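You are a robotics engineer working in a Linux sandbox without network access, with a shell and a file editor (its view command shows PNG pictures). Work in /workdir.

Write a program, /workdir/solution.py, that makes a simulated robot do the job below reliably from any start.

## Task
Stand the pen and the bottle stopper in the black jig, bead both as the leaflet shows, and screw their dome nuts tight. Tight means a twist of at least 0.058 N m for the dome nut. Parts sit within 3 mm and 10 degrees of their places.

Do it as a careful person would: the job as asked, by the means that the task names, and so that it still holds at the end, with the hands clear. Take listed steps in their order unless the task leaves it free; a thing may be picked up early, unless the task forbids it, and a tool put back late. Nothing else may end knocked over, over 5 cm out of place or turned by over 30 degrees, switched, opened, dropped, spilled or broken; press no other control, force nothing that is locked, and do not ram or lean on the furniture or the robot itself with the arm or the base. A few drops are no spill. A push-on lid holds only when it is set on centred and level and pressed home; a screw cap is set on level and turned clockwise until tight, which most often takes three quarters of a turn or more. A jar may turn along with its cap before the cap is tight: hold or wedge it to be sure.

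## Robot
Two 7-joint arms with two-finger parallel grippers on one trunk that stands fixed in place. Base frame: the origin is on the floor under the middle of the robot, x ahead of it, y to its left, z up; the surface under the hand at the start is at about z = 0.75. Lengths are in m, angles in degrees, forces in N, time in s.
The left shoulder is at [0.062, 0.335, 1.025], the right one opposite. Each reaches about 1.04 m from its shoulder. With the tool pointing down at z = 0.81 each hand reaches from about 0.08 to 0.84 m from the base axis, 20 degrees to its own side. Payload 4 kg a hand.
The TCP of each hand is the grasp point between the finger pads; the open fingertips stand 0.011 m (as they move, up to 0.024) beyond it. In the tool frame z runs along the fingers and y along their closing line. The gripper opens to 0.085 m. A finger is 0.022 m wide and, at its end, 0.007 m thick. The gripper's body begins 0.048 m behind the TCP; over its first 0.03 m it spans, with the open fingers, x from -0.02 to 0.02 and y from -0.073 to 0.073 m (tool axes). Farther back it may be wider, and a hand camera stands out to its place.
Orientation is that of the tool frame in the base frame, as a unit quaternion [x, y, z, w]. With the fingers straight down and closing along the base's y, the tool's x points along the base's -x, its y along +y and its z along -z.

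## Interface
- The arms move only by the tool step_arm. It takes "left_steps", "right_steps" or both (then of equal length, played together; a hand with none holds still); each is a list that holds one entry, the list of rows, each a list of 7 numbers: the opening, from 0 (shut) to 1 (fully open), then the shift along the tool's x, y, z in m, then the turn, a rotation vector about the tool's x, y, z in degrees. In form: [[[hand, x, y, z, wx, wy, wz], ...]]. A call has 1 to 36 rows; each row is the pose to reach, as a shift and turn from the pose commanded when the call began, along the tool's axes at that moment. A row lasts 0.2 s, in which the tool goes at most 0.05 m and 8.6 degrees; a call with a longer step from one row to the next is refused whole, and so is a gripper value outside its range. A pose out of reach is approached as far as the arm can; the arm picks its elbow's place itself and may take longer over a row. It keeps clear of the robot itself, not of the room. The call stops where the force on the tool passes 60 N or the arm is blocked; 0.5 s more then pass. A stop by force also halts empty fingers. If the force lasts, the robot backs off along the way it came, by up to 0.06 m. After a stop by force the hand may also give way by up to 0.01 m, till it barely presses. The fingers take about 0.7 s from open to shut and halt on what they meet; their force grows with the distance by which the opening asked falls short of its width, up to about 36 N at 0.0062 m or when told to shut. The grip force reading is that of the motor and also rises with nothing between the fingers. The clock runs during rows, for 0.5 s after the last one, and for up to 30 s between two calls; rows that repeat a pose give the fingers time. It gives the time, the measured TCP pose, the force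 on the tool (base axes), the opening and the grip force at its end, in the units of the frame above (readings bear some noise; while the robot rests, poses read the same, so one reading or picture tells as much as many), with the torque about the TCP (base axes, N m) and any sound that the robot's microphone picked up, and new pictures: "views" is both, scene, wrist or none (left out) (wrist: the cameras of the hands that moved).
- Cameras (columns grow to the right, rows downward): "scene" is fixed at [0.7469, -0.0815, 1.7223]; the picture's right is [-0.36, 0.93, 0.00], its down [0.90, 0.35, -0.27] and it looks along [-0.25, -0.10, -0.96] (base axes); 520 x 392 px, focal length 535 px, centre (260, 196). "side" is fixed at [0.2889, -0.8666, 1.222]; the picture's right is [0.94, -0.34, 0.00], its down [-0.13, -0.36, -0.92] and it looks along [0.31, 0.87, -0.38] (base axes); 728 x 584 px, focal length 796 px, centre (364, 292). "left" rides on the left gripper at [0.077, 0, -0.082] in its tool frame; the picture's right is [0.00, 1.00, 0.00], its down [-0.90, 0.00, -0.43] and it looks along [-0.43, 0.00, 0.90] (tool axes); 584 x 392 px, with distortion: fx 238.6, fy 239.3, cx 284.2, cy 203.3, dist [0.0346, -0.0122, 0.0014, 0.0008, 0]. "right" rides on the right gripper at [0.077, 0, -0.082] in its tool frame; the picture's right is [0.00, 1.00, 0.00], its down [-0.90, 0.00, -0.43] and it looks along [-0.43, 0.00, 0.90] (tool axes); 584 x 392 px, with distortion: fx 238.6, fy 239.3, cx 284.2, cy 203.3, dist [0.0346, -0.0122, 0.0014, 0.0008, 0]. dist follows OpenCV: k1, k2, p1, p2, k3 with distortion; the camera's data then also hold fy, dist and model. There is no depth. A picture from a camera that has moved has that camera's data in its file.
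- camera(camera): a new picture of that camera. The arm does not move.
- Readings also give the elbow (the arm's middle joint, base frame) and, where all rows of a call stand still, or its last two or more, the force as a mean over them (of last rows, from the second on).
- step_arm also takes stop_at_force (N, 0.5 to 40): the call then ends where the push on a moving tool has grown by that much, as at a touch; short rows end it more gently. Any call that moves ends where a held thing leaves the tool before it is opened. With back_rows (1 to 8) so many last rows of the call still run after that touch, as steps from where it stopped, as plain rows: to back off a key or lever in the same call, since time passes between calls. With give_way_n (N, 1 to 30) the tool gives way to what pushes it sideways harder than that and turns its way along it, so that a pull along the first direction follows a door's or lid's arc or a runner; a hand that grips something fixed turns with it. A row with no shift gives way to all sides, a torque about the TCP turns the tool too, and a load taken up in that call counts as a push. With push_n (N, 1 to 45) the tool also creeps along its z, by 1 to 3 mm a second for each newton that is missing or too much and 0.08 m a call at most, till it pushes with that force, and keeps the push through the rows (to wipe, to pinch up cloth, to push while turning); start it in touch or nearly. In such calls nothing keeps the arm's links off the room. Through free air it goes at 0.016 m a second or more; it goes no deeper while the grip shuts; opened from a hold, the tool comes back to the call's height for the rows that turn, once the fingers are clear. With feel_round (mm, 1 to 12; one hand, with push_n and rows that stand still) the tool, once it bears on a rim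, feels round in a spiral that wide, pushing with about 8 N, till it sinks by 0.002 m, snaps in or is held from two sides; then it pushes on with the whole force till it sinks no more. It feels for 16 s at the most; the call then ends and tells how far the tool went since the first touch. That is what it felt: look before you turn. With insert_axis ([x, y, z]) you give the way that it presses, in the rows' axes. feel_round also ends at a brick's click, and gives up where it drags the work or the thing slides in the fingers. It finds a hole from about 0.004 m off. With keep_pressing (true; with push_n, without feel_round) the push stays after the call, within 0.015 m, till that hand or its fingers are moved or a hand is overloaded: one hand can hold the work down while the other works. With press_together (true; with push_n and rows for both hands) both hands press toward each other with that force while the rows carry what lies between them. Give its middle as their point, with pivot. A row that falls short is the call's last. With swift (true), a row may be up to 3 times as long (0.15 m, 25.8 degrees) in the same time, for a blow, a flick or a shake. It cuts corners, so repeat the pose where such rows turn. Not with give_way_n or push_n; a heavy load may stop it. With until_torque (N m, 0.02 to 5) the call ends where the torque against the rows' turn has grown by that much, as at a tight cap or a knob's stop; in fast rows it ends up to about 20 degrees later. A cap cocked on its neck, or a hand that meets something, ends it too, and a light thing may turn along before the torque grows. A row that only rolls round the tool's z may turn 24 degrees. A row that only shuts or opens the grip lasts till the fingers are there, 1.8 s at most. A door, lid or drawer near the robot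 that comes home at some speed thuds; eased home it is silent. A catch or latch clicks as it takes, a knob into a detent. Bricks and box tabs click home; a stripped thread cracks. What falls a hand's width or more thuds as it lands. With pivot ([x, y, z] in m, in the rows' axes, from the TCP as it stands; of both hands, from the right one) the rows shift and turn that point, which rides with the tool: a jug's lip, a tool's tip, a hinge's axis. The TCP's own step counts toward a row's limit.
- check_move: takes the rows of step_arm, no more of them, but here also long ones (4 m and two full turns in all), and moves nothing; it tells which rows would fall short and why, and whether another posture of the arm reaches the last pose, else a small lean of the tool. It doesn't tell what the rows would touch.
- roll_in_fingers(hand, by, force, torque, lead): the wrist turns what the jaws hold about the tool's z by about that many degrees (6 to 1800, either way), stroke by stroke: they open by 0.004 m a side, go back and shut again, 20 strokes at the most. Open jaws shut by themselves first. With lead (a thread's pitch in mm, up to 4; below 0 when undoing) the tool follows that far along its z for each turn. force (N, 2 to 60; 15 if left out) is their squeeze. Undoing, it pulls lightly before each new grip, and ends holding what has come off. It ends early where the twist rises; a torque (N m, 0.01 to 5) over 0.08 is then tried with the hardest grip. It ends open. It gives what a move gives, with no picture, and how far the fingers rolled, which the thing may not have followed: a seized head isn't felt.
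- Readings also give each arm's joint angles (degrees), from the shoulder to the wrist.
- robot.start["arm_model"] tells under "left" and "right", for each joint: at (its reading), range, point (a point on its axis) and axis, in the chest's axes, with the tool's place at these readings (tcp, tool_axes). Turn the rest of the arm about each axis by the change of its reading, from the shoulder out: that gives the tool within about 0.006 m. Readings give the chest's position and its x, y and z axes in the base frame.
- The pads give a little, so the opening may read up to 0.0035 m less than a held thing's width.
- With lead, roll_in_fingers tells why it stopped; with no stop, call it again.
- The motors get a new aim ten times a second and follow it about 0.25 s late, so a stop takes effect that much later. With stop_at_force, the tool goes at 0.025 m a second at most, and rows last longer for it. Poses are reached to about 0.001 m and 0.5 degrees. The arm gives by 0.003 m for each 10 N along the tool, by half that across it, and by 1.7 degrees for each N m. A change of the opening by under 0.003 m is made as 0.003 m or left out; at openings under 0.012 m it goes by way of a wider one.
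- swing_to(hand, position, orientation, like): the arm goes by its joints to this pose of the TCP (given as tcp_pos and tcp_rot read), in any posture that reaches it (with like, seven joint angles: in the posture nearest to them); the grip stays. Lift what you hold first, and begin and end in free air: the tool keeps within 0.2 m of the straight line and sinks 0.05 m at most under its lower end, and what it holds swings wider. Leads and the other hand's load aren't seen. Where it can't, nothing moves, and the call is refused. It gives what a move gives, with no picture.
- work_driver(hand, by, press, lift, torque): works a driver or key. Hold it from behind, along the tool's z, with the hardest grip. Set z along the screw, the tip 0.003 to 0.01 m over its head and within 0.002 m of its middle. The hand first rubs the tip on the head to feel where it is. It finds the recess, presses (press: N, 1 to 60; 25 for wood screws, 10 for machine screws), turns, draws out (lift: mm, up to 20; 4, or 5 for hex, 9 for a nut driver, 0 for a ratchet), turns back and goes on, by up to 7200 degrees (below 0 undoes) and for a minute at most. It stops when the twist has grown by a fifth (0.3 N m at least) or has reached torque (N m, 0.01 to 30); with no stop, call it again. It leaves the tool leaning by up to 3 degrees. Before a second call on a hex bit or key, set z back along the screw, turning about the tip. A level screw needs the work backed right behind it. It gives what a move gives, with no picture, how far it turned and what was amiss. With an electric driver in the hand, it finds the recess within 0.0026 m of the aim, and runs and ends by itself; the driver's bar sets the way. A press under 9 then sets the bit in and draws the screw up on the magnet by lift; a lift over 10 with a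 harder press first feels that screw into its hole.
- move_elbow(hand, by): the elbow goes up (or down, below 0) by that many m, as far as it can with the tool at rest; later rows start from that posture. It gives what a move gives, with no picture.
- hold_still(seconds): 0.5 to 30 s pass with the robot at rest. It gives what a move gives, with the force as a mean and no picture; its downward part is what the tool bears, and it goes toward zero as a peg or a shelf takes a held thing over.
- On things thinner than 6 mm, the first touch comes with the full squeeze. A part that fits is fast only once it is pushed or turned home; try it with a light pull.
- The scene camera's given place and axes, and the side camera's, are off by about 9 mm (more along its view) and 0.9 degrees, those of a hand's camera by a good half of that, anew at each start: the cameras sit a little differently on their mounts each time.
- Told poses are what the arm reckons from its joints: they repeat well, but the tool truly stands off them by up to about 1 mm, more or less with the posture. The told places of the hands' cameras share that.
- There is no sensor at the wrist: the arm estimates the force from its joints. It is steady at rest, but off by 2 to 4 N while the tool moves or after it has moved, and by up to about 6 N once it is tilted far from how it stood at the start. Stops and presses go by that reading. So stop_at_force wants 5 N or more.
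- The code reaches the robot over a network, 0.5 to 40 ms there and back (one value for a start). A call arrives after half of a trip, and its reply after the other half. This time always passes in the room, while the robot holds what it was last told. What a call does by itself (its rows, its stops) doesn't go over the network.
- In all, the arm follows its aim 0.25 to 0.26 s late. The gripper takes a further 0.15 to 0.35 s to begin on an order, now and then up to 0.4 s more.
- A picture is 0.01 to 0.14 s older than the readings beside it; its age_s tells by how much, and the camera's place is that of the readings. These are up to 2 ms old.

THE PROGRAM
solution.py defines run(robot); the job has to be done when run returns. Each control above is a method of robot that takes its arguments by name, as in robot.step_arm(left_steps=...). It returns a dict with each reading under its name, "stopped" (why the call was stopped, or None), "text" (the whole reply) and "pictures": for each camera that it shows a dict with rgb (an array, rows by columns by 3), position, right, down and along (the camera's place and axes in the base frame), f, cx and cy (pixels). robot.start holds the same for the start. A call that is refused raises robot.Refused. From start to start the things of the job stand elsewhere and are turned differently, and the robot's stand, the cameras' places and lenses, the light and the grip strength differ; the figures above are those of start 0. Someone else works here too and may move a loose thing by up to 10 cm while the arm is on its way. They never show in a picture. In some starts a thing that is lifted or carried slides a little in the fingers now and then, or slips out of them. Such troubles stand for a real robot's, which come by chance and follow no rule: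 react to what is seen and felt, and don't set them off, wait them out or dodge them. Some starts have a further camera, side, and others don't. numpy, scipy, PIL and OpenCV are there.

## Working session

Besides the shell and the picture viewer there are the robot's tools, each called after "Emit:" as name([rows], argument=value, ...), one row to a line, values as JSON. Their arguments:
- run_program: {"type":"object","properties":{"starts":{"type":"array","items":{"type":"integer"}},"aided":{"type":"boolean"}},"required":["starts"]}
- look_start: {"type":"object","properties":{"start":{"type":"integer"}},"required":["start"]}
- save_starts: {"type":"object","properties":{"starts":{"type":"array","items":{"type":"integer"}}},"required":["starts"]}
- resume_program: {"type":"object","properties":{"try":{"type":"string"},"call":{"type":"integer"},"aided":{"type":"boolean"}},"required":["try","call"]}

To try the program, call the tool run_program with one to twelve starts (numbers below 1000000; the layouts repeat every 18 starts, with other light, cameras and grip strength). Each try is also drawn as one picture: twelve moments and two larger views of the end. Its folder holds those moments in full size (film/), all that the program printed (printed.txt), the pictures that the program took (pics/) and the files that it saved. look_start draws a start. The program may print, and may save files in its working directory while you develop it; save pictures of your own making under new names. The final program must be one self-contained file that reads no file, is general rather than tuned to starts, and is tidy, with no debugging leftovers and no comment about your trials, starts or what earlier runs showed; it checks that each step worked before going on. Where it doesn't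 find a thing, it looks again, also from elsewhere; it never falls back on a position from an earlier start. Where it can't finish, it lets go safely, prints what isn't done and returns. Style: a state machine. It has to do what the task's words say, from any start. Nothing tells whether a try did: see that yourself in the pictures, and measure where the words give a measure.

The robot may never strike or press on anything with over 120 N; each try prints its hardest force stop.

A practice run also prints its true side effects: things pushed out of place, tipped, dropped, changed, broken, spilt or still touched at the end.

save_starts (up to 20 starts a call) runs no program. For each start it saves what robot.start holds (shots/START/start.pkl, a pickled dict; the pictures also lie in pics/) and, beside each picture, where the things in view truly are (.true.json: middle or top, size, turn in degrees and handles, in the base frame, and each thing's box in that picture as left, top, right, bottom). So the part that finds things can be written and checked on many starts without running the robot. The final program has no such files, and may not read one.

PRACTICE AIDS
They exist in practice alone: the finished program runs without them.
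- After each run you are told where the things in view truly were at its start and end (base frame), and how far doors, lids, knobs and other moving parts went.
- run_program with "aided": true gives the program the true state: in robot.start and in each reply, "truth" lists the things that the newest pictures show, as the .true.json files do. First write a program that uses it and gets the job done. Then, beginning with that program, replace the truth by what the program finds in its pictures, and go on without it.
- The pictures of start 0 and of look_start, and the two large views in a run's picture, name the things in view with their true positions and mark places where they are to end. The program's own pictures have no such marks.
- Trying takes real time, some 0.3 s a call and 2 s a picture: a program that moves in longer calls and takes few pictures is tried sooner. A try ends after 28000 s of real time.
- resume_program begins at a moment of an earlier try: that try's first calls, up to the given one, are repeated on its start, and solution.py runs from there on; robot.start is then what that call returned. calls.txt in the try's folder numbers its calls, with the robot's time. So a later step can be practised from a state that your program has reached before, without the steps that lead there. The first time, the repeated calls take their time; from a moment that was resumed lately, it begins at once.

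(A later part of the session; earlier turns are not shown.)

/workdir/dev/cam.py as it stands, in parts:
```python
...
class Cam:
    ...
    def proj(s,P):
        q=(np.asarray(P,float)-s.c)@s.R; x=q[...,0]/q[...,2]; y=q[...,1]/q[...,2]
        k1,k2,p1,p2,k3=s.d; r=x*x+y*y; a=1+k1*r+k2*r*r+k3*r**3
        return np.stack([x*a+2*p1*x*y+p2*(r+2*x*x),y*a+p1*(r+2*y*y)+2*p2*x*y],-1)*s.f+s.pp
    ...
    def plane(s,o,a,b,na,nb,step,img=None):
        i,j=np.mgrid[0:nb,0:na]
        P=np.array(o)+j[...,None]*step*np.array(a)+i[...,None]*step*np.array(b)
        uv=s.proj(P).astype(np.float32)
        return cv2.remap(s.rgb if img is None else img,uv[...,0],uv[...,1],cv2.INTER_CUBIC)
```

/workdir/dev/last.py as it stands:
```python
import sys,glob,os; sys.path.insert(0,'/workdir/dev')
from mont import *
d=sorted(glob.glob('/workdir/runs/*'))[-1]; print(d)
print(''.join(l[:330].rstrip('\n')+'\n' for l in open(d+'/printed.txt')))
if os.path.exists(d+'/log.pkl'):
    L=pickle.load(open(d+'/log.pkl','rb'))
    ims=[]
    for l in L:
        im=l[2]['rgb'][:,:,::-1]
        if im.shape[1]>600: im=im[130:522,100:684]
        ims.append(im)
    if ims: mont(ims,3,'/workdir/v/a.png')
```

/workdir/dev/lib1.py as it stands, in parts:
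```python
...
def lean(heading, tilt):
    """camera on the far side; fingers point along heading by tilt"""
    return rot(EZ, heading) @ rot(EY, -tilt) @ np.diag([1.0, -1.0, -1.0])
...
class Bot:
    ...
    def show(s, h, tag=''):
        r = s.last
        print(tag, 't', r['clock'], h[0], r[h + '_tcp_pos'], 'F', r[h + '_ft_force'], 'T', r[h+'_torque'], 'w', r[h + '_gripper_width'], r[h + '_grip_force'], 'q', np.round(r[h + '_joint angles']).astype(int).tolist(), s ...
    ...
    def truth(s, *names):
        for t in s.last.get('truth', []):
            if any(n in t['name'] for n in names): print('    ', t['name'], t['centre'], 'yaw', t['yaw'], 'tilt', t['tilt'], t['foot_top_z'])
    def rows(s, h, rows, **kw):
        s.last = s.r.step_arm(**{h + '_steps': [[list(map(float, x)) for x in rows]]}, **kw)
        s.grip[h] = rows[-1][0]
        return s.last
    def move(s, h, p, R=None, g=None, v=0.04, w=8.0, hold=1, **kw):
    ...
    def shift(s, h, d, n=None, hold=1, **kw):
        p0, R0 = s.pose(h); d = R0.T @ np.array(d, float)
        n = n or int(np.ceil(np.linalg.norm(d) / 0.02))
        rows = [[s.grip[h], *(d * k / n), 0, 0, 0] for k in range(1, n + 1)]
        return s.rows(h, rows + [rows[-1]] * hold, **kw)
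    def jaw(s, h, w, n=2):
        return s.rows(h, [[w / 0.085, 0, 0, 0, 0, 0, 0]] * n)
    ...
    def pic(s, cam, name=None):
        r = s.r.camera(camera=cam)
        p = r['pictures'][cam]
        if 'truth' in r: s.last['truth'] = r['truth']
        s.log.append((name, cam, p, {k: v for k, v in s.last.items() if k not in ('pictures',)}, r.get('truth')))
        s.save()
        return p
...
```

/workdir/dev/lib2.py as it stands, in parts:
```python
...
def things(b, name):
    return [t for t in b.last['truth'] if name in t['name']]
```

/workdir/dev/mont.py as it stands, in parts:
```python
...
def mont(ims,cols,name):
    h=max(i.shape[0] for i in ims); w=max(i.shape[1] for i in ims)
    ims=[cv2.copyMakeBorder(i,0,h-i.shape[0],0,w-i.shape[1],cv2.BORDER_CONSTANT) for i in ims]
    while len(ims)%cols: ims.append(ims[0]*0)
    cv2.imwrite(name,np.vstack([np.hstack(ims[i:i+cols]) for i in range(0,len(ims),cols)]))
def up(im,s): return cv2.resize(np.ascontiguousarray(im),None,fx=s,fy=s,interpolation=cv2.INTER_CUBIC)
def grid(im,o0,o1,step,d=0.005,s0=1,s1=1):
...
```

```bash
cd /workdir; python3 dev/last.py | cut -c1-150 | grep -v swing | head -50; tail -2 runs/009*/calls.txt
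```

```text
/workdir/runs/009_start0
     pen blank [0.592, -0.111, 1.05] yaw 46.0 tilt 0 [0.97, 1.129]
in t 41.1 r [0.583, -0.0372, 0.8569] F [-0.1, 2.3, 2.2] T [-0.43, -0.08, -0.13] w 0.0109 36.5 q [33, 37, 14, 118, 44, -27, 146] 
     pen blank [0.595, -0.028, 0.877] yaw 46.0 tilt 0 [0.798, 0.957]
     pen blank [0.595, -0.028, 0.866] yaw 49.0 tilt 0 [0.786, 0.945]
     pen blank [0.595, -0.028, 0.866] yaw 49.0 tilt 0 [0.786, 0.945]
     bottle stopper [0.593, -0.108, 1.031] yaw 39.0 tilt 2 [0.965, 1.098]
in t 84.1 r [0.5822, -0.1226, 0.8605] F [0.1, 2.4, 3.3] T [-0.46, 0.07, -0.13] w 0.0243 36.3 q [-30, 57, -65, 121, 130, 28, 96] 
     bottle stopper [0.596, -0.112, 0.863] yaw 40.0 tilt 1 [0.796, 0.929]
     bottle stopper [0.596, -0.111, 0.86] yaw 40.0 tilt 3 [0.793, 0.927]
     bottle stopper [0.596, -0.111, 0.86] yaw 40.0 tilt 3 [0.793, 0.927]
silver spacer [0.597, -0.111, 0.93] 0 rod [0.596, -0.111, 0.86] 3 off (0, 0) w 0.0131 0.0131 18.0
   on [-0.3  0.7 -8.5] False [0.9, 0.5, 1.7] [0.596, -0.11, 0.918] 0
   end silver spacer [0.597, -0.111, 0.855] [0.851, 0.859] None
round pink bead [0.595, -0.029, 0.957] 1 rod [0.595, -0.028, 0.866] 0 off (0.002, 0) w 0.0179 0.0179 21.1
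   on [ 2.   0.1 -9. ] False [0.0, 2.0, 2.8] [0.597, -0.028, 0.945] 1
   end round pink bead [0.595, -0.028, 0.878] [0.871, 0.886] None
gold spacer [0.594, -0.029, 0.953] 0 rod [0.595, -0.028, 0.866] 0 off (0.0015, 0) w 0.0136 0.0136 20.9
   on [ 1.7 -0.6 -9. ] False [0.2, 1.0, 2.4] [0.596, -0.029, 0.941] 0
   end gold spacer [0.595, -0.027, 0.89] [0.886, 0.894] None
round teal bead [0.595, -0.111, 0.933] 2 rod [0.596, -0.112, 0.859] 2 off (0, 0.002) w 0.0179 0.0176 20.1
   on [0.6 2.4 1. ] True [-0.1, -1.8, -0.5] [0.596, -0.108, 0.93] 3
   on [-0.  -0.8  0.2] True [1.0, -1.3, -0.5] [0.595, -0.111, 0.93] 4
   end bottle stopper [0.597, -0.112, 0.857] [0.79, 0.924] None
faceted white bead [0.594, -0.027, 0.956] 0 rod [0.595, -0.028, 0.866] 0 off (-0.003, 0) w 0.0157 0.0157 17.4
   on [-3.1 -0.6 -8.5] False [-1.2, -0.9, 0.1] [0.592, -0.028, 0.944] 0
   end faceted white bead [0.595, -0.027, 0.901] [0.894, 0.908] None
gold spacer [0.596, -0.11, 0.929] 0 rod [0.597, -0.112, 0.857] 3 off (0, -0.0025) w 0.0128 0.0128 17.5
   on [-0.3 -3.5  1. ] True [1.0, -0.9, -1.2] [0.596, -0.114, 0.927] 4
   on [-0.5 -0.2  0.5] True [0.4, -0.7, -1.3] [0.596, -0.111, 0.927] 6
   end bottle stopper [0.597, -0.113, 0.857] [0.79, 0.924] None
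faceted blue bead [0.597, -0.112, 0.933] 1 rod [0.597, -0.113, 0.857] 4 off (-0.002, 0) w 0.016 0.016 17.3
   on [-1.7 -0.1  0.2] True [1.1, 0.3, -0.8] [0.595, -0.112, 0.93] 1
   on [-0.1 -0.5  0.4] True [0.1, -1.1, -0.4] [0.597, -0.112, 0.93] 1
   end bottle stopper [0.597, -0.113, 0.857] [0.79, 0.924] None
gold spacer [0.595, -0.029, 0.953] 0 rod [0.595, -0.028, 0.866] 1 off (-0.003, 0) w 0.0136 0.0131 19.4
   on [-3.5  0.7 -0.2] True [1.9, 1.2, 2.1] [0.591, -0.028, 0.949] 1
   on [ 0.5  0.2 -0.2] True [1.4, 0.7, 3.0] [0.595, -0.028, 0.949] 1
   end faceted white bead [0.594, -0.026, 0.901] [0.894, 0.908] None
gold spacer [0.597, -0.113, 0.928] 1 rod [0.597, -0.113, 0.857] 3 off (0.003, 0) w 0.0141 0.0128 19.5
   on [ 3.6  0.2 -9. ] False [0.5, 0.2, 1.6] [0.6, -0.113, 0.916] 1
   end gold spacer [0.597, -0.113, 0.861] [0.856, 0.865] None
round purple bead [0.595, -0.025, 0.957] 1 rod [0.595, -0.027, 0.866] 1 off (0, 0.003) w 0.0176 0.0176 17.1
   on [-0.5  2.7 -9.2] False [1.2, -3.5, -1.0] [0.594, -0.023, 0.945] 0
   end round purple bead [0.595, -0.026, 0.915] [0.908, 0.923] None
silver spacer [0.594, -0.027, 0.953] 1 rod [0.595, -0.027, 0.866] 1 off (0, 0) w 0.0131 0.0131 17.2
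   on [ 0.4  0.5 -8.9] False [-0.3, -0.5, -1.4] [0.595, -0.026, 0.941] 1
   end silver spacer [0.594, -0.026, 0.927] [0.923, 0.931] None
round yellow bead [0.596, -0.114, 0.932] 1 rod [0.596, -0.113, 0.857] 2 off (0.003, 0) w 0.0184 0.0184 17.1
   on [ 2.9 -0.1 -9.5] False [-0.3, 0.5, 3.6] [0.599, -0.114, 0.92] 1
215 384.3 s step_arm
216 384.3 s camera
```

```bash
cd /workdir; python3 - <<'E'
import sys; sys.path.insert(0,'dev')
from mont import *; from cam import *
L=pickle.load(open('runs/009_start0/log.pkl','rb'))
g=lambda im:(255*(im/255.)**0.6).astype(np.uint8)
ims=[up(g(l[2]['rgb'][205:305,235:335,::-1]),3.5) for l in L if l[1] in('left','right')]
ims.append(up(L[-1][2]['rgb'][240:415,300:475,::-1],2))
mont(ims,5,'v/a.png')
E
```

```text
(no output)
```

View /workdir/v/a.png

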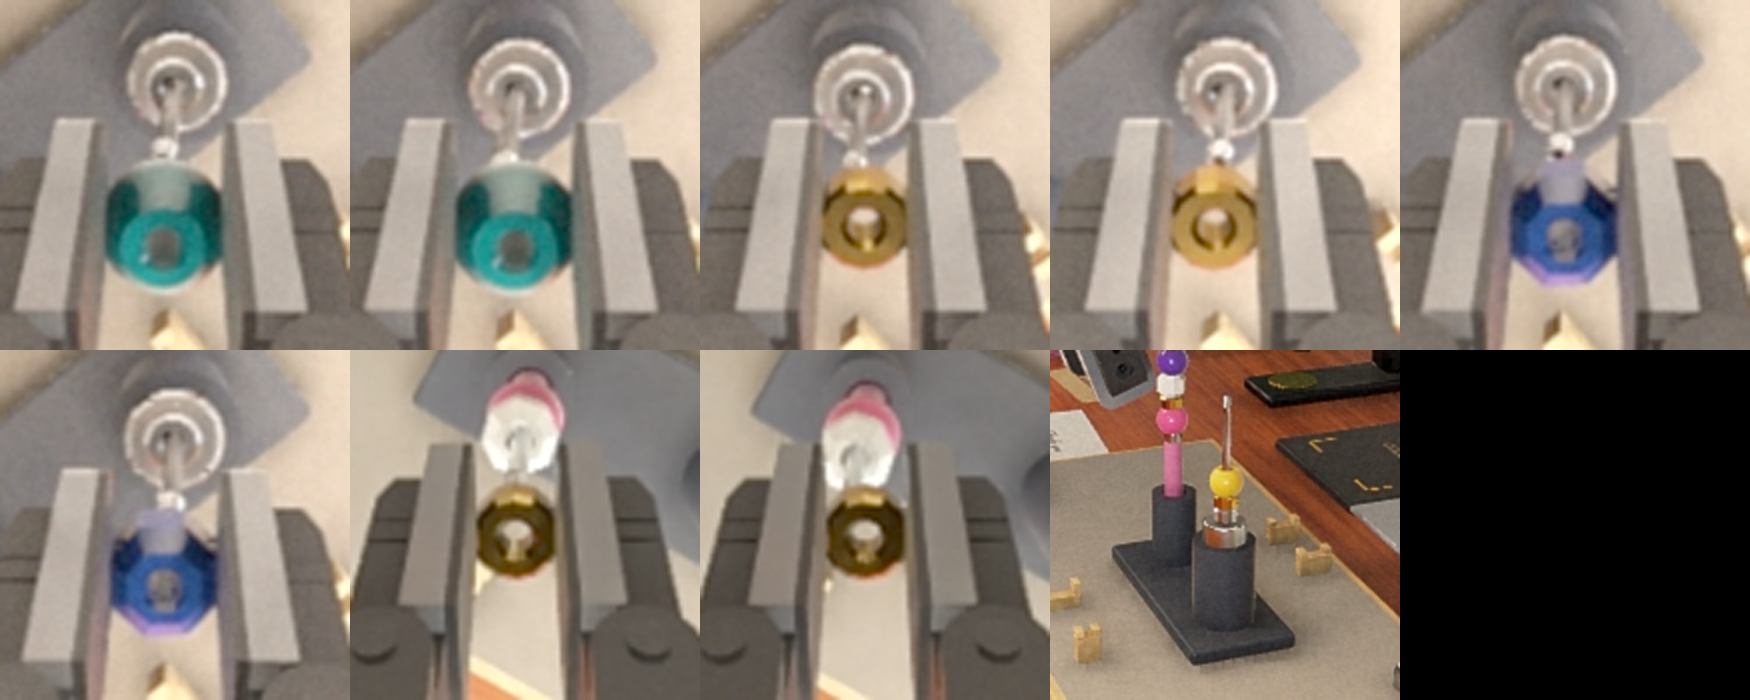

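```bash
cd /workdir; cat > dev/e5.py <<'E'
def run(robot):
    b = Bot(robot); h='right'
    b.pic('scene')
    R=lean(15,0); G=np.array([0,0,0.0235+0.003]); xy=[0.666,-0.205]
    p=np.array([*xy,0.776])-R@G
    b.move(h,[p[0],p[1],1.0],R,g=0.03); b.move(h,p+[0,0,0.03],R); b.pic(h); b.move(h,p,R,v=0.005,hold=2)
    b.jaw(h,0.010,n=3); b.show(h,'grip'); b.move(h,[p[0],p[1],1.02],R); b.pic(h)
    L=lean(-35,78); Gl=np.array([0,0,0.014]); pl=np.array([0.595,-0.028,0.850])-L@Gl
    b.move('left',[0.48,0.08,0.98],L,g=0.035); b.move('left',pl-L[:,2]*0.05,L); b.move('left',pl,L,v=0.01,hold=2); b.show('left','at')
    b.jaw('left',0); b.show('left','hold'); b.truth('pen'); b.pic('left')
    t=things(b,'pen')[0]; R=lean(0,0)
    p=np.array([t['centre'][0],t['centre'][1],0.946])-R@G
    b.move(h,p+[0,0,0.04],R); b.move(h,p+[0,0,0.003],R,hold=2); b.show(h,'over'); b.pic(h)
    def tr():
        n=max(things(b,'nut'),key=lambda t:t['centre'][2]); t=things(b,'pen')[0]
        print('      nut',n['centre'],n['yaw'],n['tilt'],n['foot_top_z'],'pen',t['yaw'],t['tilt'],t['centre'],'LT',b.last['left_torque'])
    tr()
    b.shift(h,[0,0,-0.012],n=12,stop_at_force=6); b.show(h,'on'); tr()
    for k in range(3):
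        b.rows(h,[[b.grip[h],0,0,0,0,0,8*i] for i in range(1,6)],push_n=4); b.show(h,'turn'); tr()
    b.pic('side')
    for k in range(4):
        b.last=robot.roll_in_fingers(hand=h,by=360,force=15,torque=0.07,lead=0.7); b.show(h,'roll'); tr()
    b.pic('side')
E
cat dev/lib1.py dev/lib2.py dev/e5.py > solution.py
```

```text
(no output)
```

Emit:
resume_program(try="runs/009_start0", call=215, aided=true)

```text
start 0: the program ran to its end; ended at 537 s after 26 calls; force stops 0; side effects: bd stopper bead1 on the floor; picture: runs/010_start0/film.png
truly, at the start (base frame, m): pen blank middle [0.676, -0.065, 0.794], turned 0.0 degrees; round pink bead middle [0.57, -0.205, 0.783], turned -90.0 degrees; gold spacer middle [0.666, 0.065, 0.78], turned -90.0 degrees; faceted white bead middle [0.595, 0.12, 0.783], turned -90.0 degrees; gold spacer middle [0.547, -0.26, 0.78], turned -90.0 degrees; round purple bead middle [0.643, 0.12, 0.783], turned -90.0 degrees; silver spacer middle [0.522, -0.205, 0.78], turned -90.0 degrees; bottle stopper middle [0.512, -0.078, 0.794], turned -177.0 degrees; silver spacer middle [0.57, 0.065, 0.78], turned -90.0 degrees; round teal bead middle [0.522, 0.065, 0.783], turned -90.0 degrees; gold spacer middle [0.595, -0.26, 0.78], turned -90.0 degrees; faceted blue bead middle [0.618, 0.065, 0.783], turned -90.0 degrees; gold spacer middle [0.643, -0.26, 0.78], turned -90.0 degrees; round yellow bead middle [0.618, -0.205, 0.783], turned -90.0 degrees; dome nut middle [0.547, 0.12, 0.784], turned -90.0 degrees; dome nut middle [0.666, -0.205, 0.784], turned -90.0 degrees
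truly, at the end (base frame, m): pen blank middle [0.595, -0.027, 0.866], turned 153.0 degrees; round pink bead middle [0.594, -0.027, 0.878], turned 23.0 degrees; gold spacer middle [0.401, -0.073, 0.754], turned 38.0 degrees; faceted white bead middle [0.594, -0.026, 0.901], turned 5.0 degrees; gold spacer middle [0.594, -0.027, 0.89], turned 26.0 degrees; round purple bead middle [0.594, -0.026, 0.915], turned -3.0 degrees; silver spacer middle [0.596, -0.113, 0.852], turned -91.0 degrees; bottle stopper middle [0.595, -0.112, 0.857], turned 40.0 degrees; silver spacer middle [0.594, -0.026, 0.927], turned 54.0 degrees; gold spacer middle [0.339, 0.009, 0.756], turned 6.0 degrees; faceted blue bead middle [0.38, 0.111, 0.758], turned -132.0 degrees; gold spacer middle [0.595, -0.113, 0.86], turned -94.0 degrees; round yellow bead middle [0.596, -0.113, 0.872], turned -90.0 degrees; dome nut middle [0.547, 0.12, 0.784], turned -90.0 degrees; dome nut middle [0.594, -0.025, 0.951], turned 127.0 degrees; beading jig middle [0.595, -0.07, 0.806], turned -90.0 degrees
, 0.866] yaw 50.0 tilt 1 [0.786, 0.946]
over t 404.4 r [0.5953, -0.0269, 0.9744] F [1.7, 0.6, 0.1] T [0.0, 0.36, 0.23] w 0.0147 20.3 q [11, 56, -59, 48, 45, 93, -51] 
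      nut [0.595, -0.027, 0.957] -105.0 0 [0.948, 0.965] pen 50.0 1 [0.595, -0.027, 0.866] LT [0.4, 0.06, 0.64]
on t 407.1 r [0.5953, -0.0266, 0.9691] F [1.0, 1.0, 0.6] T [-0.01, 0.12, 0.13] w 0.0147 19.5 q [11, 56, -59, 49, 45, 92, -51] stopped in row 11 (right hand): the force on the tool changed by as much as was asked; the commanded pose now lies on the row's line, as far along as the tool got
      nut [0.595, -0.027, 0.951] -106.0 1 [0.943, 0.96] pen 47.0 1 [0.595, -0.027, 0.866] LT [0.42, 0.04, 0.64]
turn t 408.6 r [0.5961, -0.0272, 0.9688] F [0.8, 1.1, 4.4] T [-0.06, -0.01, -0.07] w 0.0147 19.3 q [12, 54, -50, 50, 38, 89, -88] 
      nut [0.596, -0.027, 0.951] -147.0 1 [0.943, 0.96] pen 44.0 0 [0.595, -0.028, 0.866] LT [0.4, 0.05, 0.62]
turn t 410.2 r [0.5957, -0.027, 0.9686] F [0.1, 0.2, 3.5] T [-0.18, 0.03, 0.09] w 0.0147 18.9 q [15, 51, -41, 50, 31, 87, -125] 
      nut [0.596, -0.027, 0.951] 172.0 0 [0.943, 0.96] pen 41.0 0 [0.595, -0.027, 0.866] LT [0.4, 0.06, 0.63]
turn t 411.8 r [0.5959, -0.0275, 0.9683] F [-0.5, 0.8, 4.8] T [0.11, 0.0, 0.1] w 0.0147 18.5 q [18, 49, -31, 50, 23, 85, -161] 
      nut [0.596, -0.027, 0.951] 130.0 1 [0.943, 0.96] pen 38.0 1 [0.596, -0.028, 0.866] LT [0.41, 0.05, 0.63]
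roll t 443.2 r [0.5955, -0.0258, 0.9672] F [1.0, -0.1, 1.1] T [0.16, 0.08, 0.07] w 0.0224 0.1 q [34, 46, 11, 51, -8, 83, -146] fingers rolled: 360.0 | strokes: 3
      nut [0.596, -0.025, 0.951] 128.0 1 [0.942, 0.96] pen 47.0 1 [0.595, -0.027, 0.866] LT [0.44, -0.01, 0.62]
roll t 474.3 r [0.5946, -0.0261, 0.9675] F [1.7, 0.9, 1.5] T [0.05, 0.13, -0.13] w 0.0224 0.2 q [38, 46, 21, 52, -15, 84, -142] fingers rolled: 360.0 | strokes: 3
      nut [0.595, -0.025, 0.951] 127.0 1 [0.942, 0.96] pen 48.0 1 [0.595, -0.027, 0.866] LT [0.41, 0.01, 0.65]
roll t 505.6 r [0.5937, -0.0263, 0.9676] F [-0.4, 0.7, 1.4] T [-0.12, 0.11, 0.31] w 0.0224 0.0 q [39, 46, 23, 52, -16, 83, -142] fingers rolled: 360.0 | strokes: 3
      nut [0.596, -0.025, 0.951] 127.0 1 [0.942, 0.96] pen 55.0 1 [0.595, -0.027, 0.866] LT [0.45, 0.01, 0.68]
roll t 537.0 r [0.5926, -0.0256, 0.967] F [-0.6, 0.5, 1.0] T [-0.09, -0.12, 0.03] w 0.0224 0.2 q [40, 47, 24, 53, -16, 84, -141] fingers rolled: 360.0 | strokes: 3
      nut [0.594, -0.025, 0.951] 127.0 1 [0.942, 0.96] pen 153.0 1 [0.595, -0.027, 0.866] LT [0.37, -0.02, 0.57]
```

```bash
cd /workdir; python3 dev/last.py | cut -c1-400
```

```text
/workdir/runs/010_start0
grip t 392.4 r [0.6661, -0.2052, 0.8023] F [-0.2, 1.5, 1.6] T [-0.08, -0.05, 0.14] w 0.0147 19.6 q [-11, 68, -58, 63, 55, 75, -26] 
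at t 400.2 l [0.484, 0.158, 0.992] F [0.2, -2.5, 0.6] T [0.35, 0.12, 0.57] w 0.0355 0.0 q [-104, -38, -85, 145, 62, -67, -64] left hand out of reach, approached as far as the arm can: row 3 (row 3: joint 4 at its end (1 is at the shoulder); short by 0.01 m and 1.0 degrees)
hold t 401.5 l [0.484, 0.158, 0.992] F [0.1, -2.5, 0.5] T [0.33, 0.12, 0.57] w 0.0 25.7 q [-104, -38, -85, 145, 62, -67, -63] 
     pen blank [0.595, -0.027, 0.866] yaw 50.0 tilt 1 [0.786, 0.946]
over t 404.4 r [0.5953, -0.0269, 0.9744] F [1.7, 0.6, 0.1] T [0.0, 0.36, 0.23] w 0.0147 20.3 q [11, 56, -59, 48, 45, 93, -51] 
      nut [0.595, -0.027, 0.957] -105.0 0 [0.948, 0.965] pen 50.0 1 [0.595, -0.027, 0.866] LT [0.4, 0.06, 0.64]
on t 407.1 r [0.5953, -0.0266, 0.9691] F [1.0, 1.0, 0.6] T [-0.01, 0.12, 0.13] w 0.0147 19.5 q [11, 56, -59, 49, 45, 92, -51] stopped in row 11 (right hand): the force on the tool changed by as much as was asked; the commanded pose now lies on the row's line, as far along as the tool got
      nut [0.595, -0.027, 0.951] -106.0 1 [0.943, 0.96] pen 47.0 1 [0.595, -0.027, 0.866] LT [0.42, 0.04, 0.64]
turn t 408.6 r [0.5961, -0.0272, 0.9688] F [0.8, 1.1, 4.4] T [-0.06, -0.01, -0.07] w 0.0147 19.3 q [12, 54, -50, 50, 38, 89, -88] 
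      nut [0.596, -0.027, 0.951] -147.0 1 [0.943, 0.96] pen 44.0 0 [0.595, -0.028, 0.866] LT [0.4, 0.05, 0.62]
turn t 410.2 r [0.5957, -0.027, 0.9686] F [0.1, 0.2, 3.5] T [-0.18, 0.03, 0.09] w 0.0147 18.9 q [15, 51, -41, 50, 31, 87, -125] 
      nut [0.596, -0.027, 0.951] 172.0 0 [0.943, 0.96] pen 41.0 0 [0.595, -0.027, 0.866] LT [0.4, 0.06, 0.63]
turn t 411.8 r [0.5959, -0.0275, 0.9683] F [-0.5, 0.8, 4.8] T [0.11, 0.0, 0.1] w 0.0147 18.5 q [18, 49, -31, 50, 23, 85, -161] 
      nut [0.596, -0.027, 0.951] 130.0 1 [0.943, 0.96] pen 38.0 1 [0.596, -0.028, 0.866] LT [0.41, 0.05, 0.63]
roll t 443.2 r [0.5955, -0.0258, 0.9672] F [1.0, -0.1, 1.1] T [0.16, 0.08, 0.07] w 0.0224 0.1 q [34, 46, 11, 51, -8, 83, -146] fingers rolled: 360.0 | strokes: 3
      nut [0.596, -0.025, 0.951] 128.0 1 [0.942, 0.96] pen 47.0 1 [0.595, -0.027, 0.866] LT [0.44, -0.01, 0.62]
roll t 474.3 r [0.5946, -0.0261, 0.9675] F [1.7, 0.9, 1.5] T [0.05, 0.13, -0.13] w 0.0224 0.2 q [38, 46, 21, 52, -15, 84, -142] fingers rolled: 360.0 | strokes: 3
      nut [0.595, -0.025, 0.951] 127.0 1 [0.942, 0.96] pen 48.0 1 [0.595, -0.027, 0.866] LT [0.41, 0.01, 0.65]
roll t 505.6 r [0.5937, -0.0263, 0.9676] F [-0.4, 0.7, 1.4] T [-0.12, 0.11, 0.31] w 0.0224 0.0 q [39, 46, 23, 52, -16, 83, -142] fingers rolled: 360.0 | strokes: 3
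      nut [0.596, -0.025, 0.951] 127.0 1 [0.942, 0.96] pen 55.0 1 [0.595, -0.027, 0.866] LT [0.45, 0.01, 0.68]
roll t 537.0 r [0.5926, -0.0256, 0.967] F [-0.6, 0.5, 1.0] T [-0.09, -0.12, 0.03] w 0.0224 0.2 q [40, 47, 24, 53, -16, 84, -141] fingers rolled: 360.0 | strokes: 3
      nut [0.594, -0.025, 0.951] 127.0 1 [0.942, 0.96] pen 153.0 1 [0.595, -0.027, 0.866] LT [0.37, -0.02, 0.57]
```

View /workdir/v/a.png

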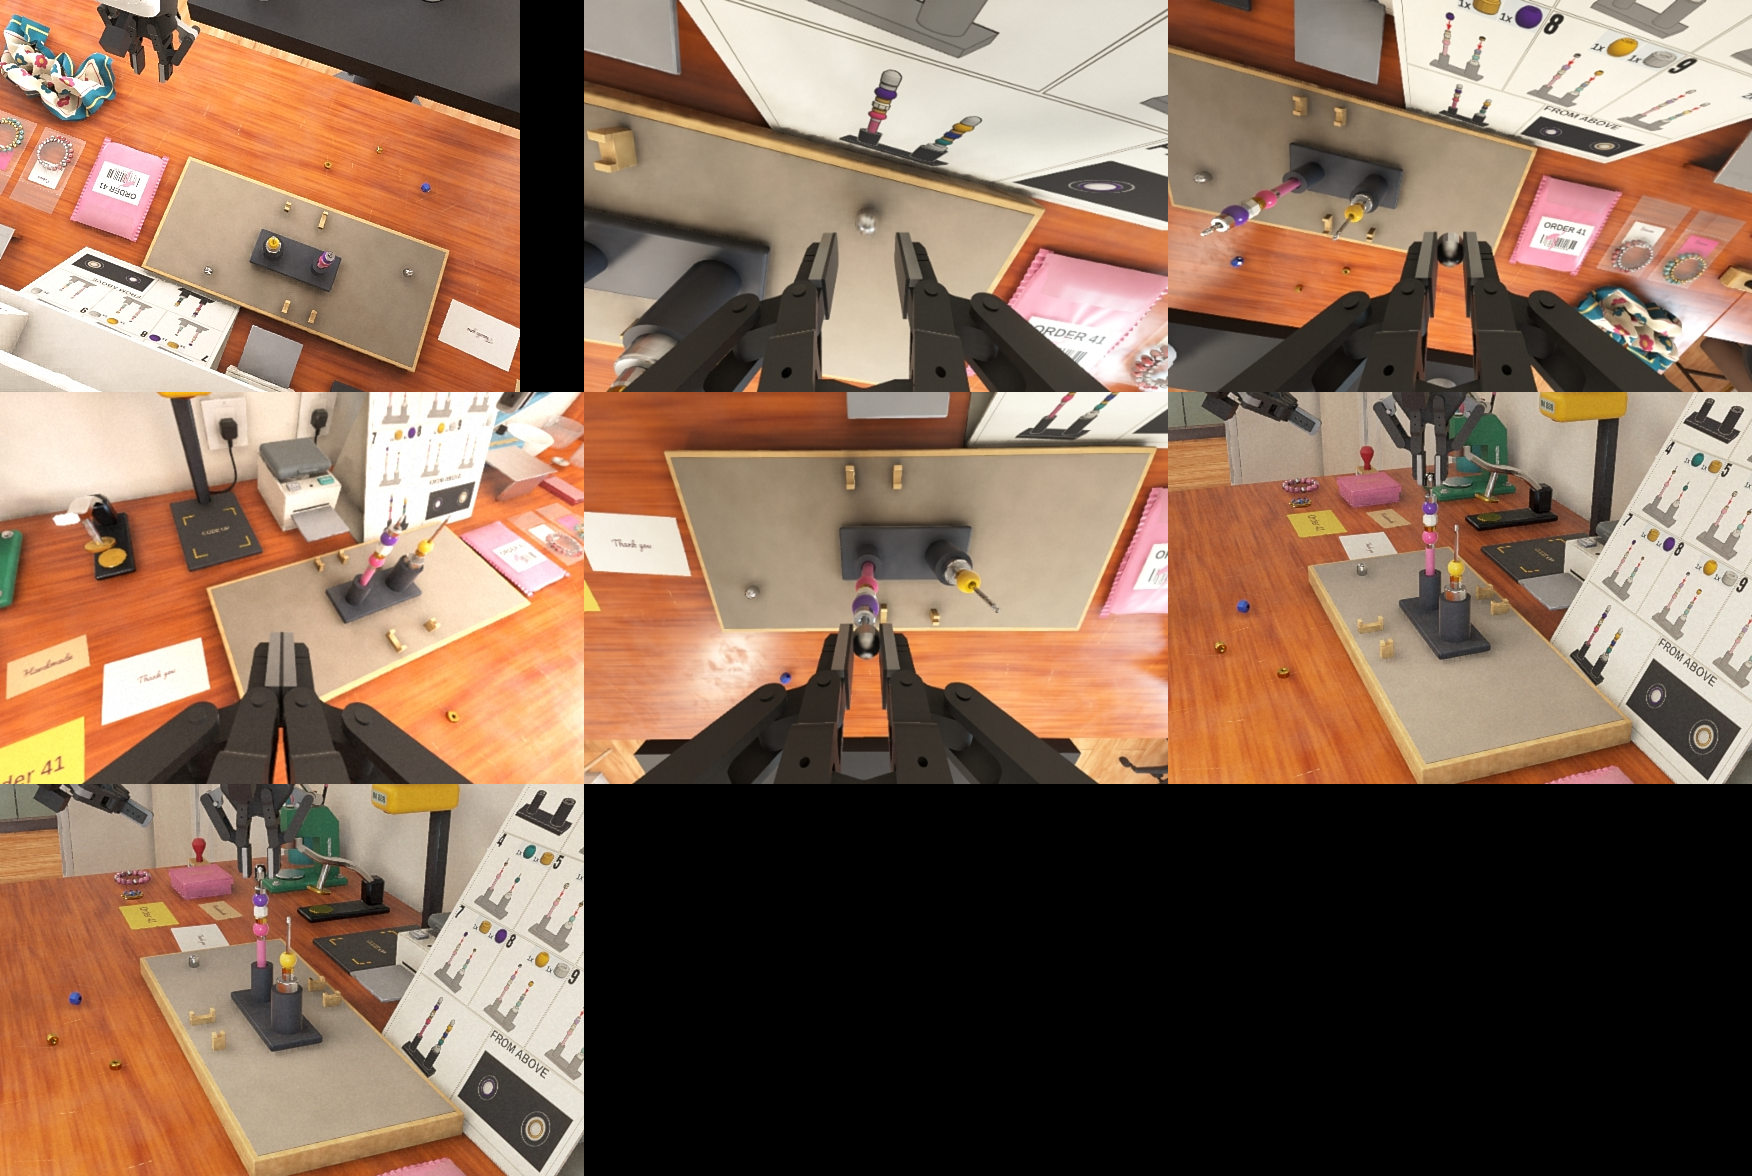

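```bash
cd /workdir; python3 - <<'E'
import sys; sys.path.insert(0,'dev')
from mont import *; from cam import *
import json
ims=[]
off={14:(0,-0.05),3:(0.1,0),9:(0,-0.05),7:(0,0)}
for s,c in ((9,'side'),(14,'side')):
    p=pickle.load(open(f'shots/{s}/start.pkl','rb'))['pictures'][c]; k=Cam(p); im=up(p['rgb'][:,:,::-1],1.25)
    o=np.array([*off[s],0])
    def line(a,b,col):
        uv=(k.proj(np.linspace(np.array(a)+o,np.array(b)+o,20))*1.25).astype(np.int32); cv2.polylines(im,[uv],False,col,1)
    for y in (-0.128,-0.38): line([0.705,y,0.75],[0.845,y,1.09],(0,255,0))
    line([0.845,-0.128,1.09],[0.845,-0.38,1.09],(0,255,0))
    for x,z,col in ((0.80,1.20,(255,0,0)),(0.75,1.2,(0,0,255))): line([x,-0.6,z],[x,0.6,z],col)
    line([0.79,0.08,0.75],[0.79,0.08,1.0],(255,0,255))
    ims.append(im)
mont(ims,2,'v/a.png')
ims=[]
for s,h in ((0,'right'),(5,'left'),(10,'right'),(13,'left')):
    p=pickle.load(open(f'shots/{s}/start.pkl','rb'))['pictures'][h]
    ims.append(up(p['rgb'][235:392,60:510,::-1],2))
mont(ims,2,'v/b.png')
E
```

```text
(no output)
```

View /workdir/v/a.png

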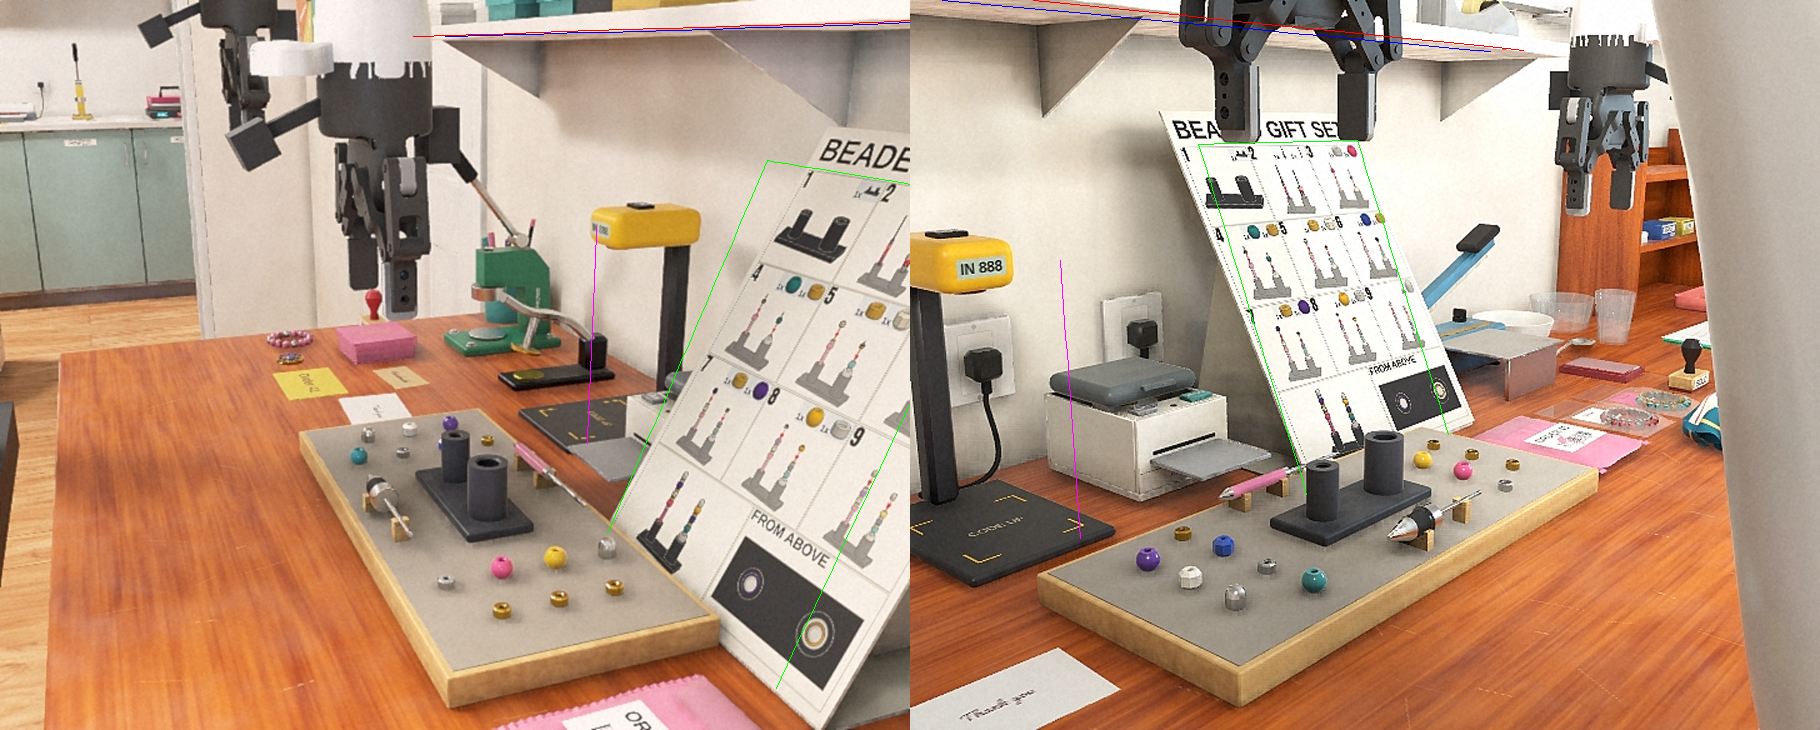

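View /workdir/v/b.png

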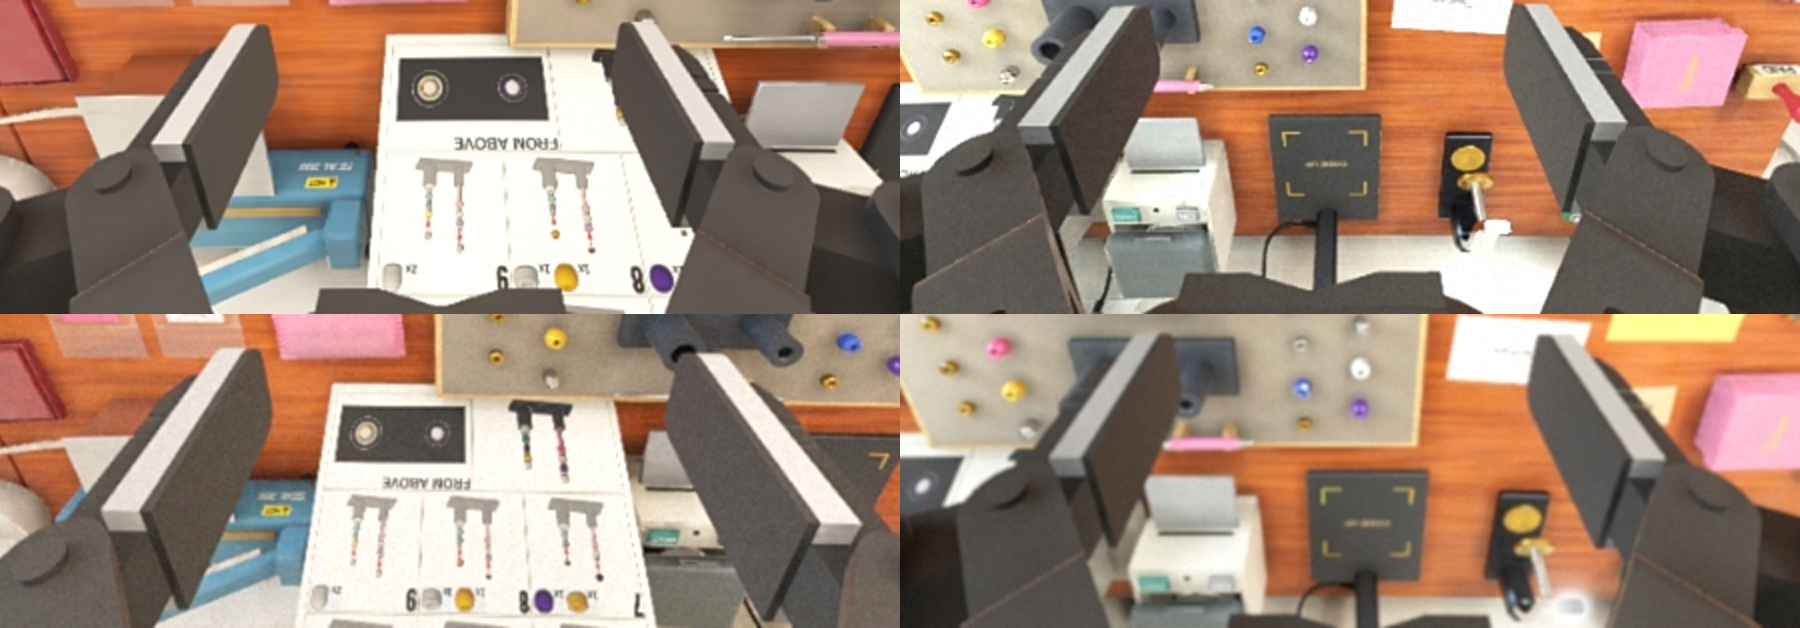

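```bash
cd /workdir; python3 - <<'E'
import sys; sys.path.insert(0,'dev')
from mont import *; from cam import *
p=pickle.load(open('shots/0/start.pkl','rb'))['pictures']['scene']; k=Cam(p)
print('shelf',k.onz(np.array([[5,290.],[240,385]]),1.22))
p=pickle.load(open('shots/8/start.pkl','rb'))['pictures']['scene']; k=Cam(p)
print('scanner',k.onz(np.array([[52,82.],[90,74]]),1.0)-[0.1,0.1,0])
x=np.load('v/corr0r.npy')
def toolcam(l):
    c=Cam(l[2],x); r=l[3]; R=Rot.from_quat(r['right_tcp_rot']).as_matrix(); t=np.array(r['right_tcp_pos'])
    c0=Cam(l[2]); print(R.T@(c0.c-t),(R.T@c0.R).round(4).tolist(),r['right_gripper_width'])
    c.c=R.T@(c.c-t); c.R=R.T@c.R; return c
A=pickle.load(open('runs/004_start0/log.pkl','rb')); B=pickle.load(open('runs/010_start0/log.pkl','rb'))
g=lambda im:(255*(im/255.)**0.6).astype(np.uint8)
st=0.0001; ims=[]
for l in (A[7],B[1]):
    c=toolcam(l); ims.append(grid(g(c.plane([0.011,-0.07,0.028],[0,1,0],[0,0,-1],1400,620,st))[...,::-1],-0.07,0.028,st,s1=-1))
cv2.imwrite('v/a.png',np.vstack(ims))
E
```

```text
shelf [[ 0.78784493 -0.31962384  1.22      ]
 [ 0.78647477 -0.08520885  1.22      ]]
scanner [[0.83166253 0.16301763 1.        ]
 [0.82958681 0.10297333 1.        ]]
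[ 0.07672979 -0.00026489 -0.08229338] [[-0.0026, -0.9021, -0.4316], [1.0, -0.0022, -0.0014], [0.0003, -0.4316, 0.9021]] 0.0851
[ 0.07710563  0.00046145 -0.08213428] [[-0.0005, -0.9035, -0.4285], [1.0, -0.0009, 0.0007], [-0.0011, -0.4285, 0.9035]] 0.0312
```

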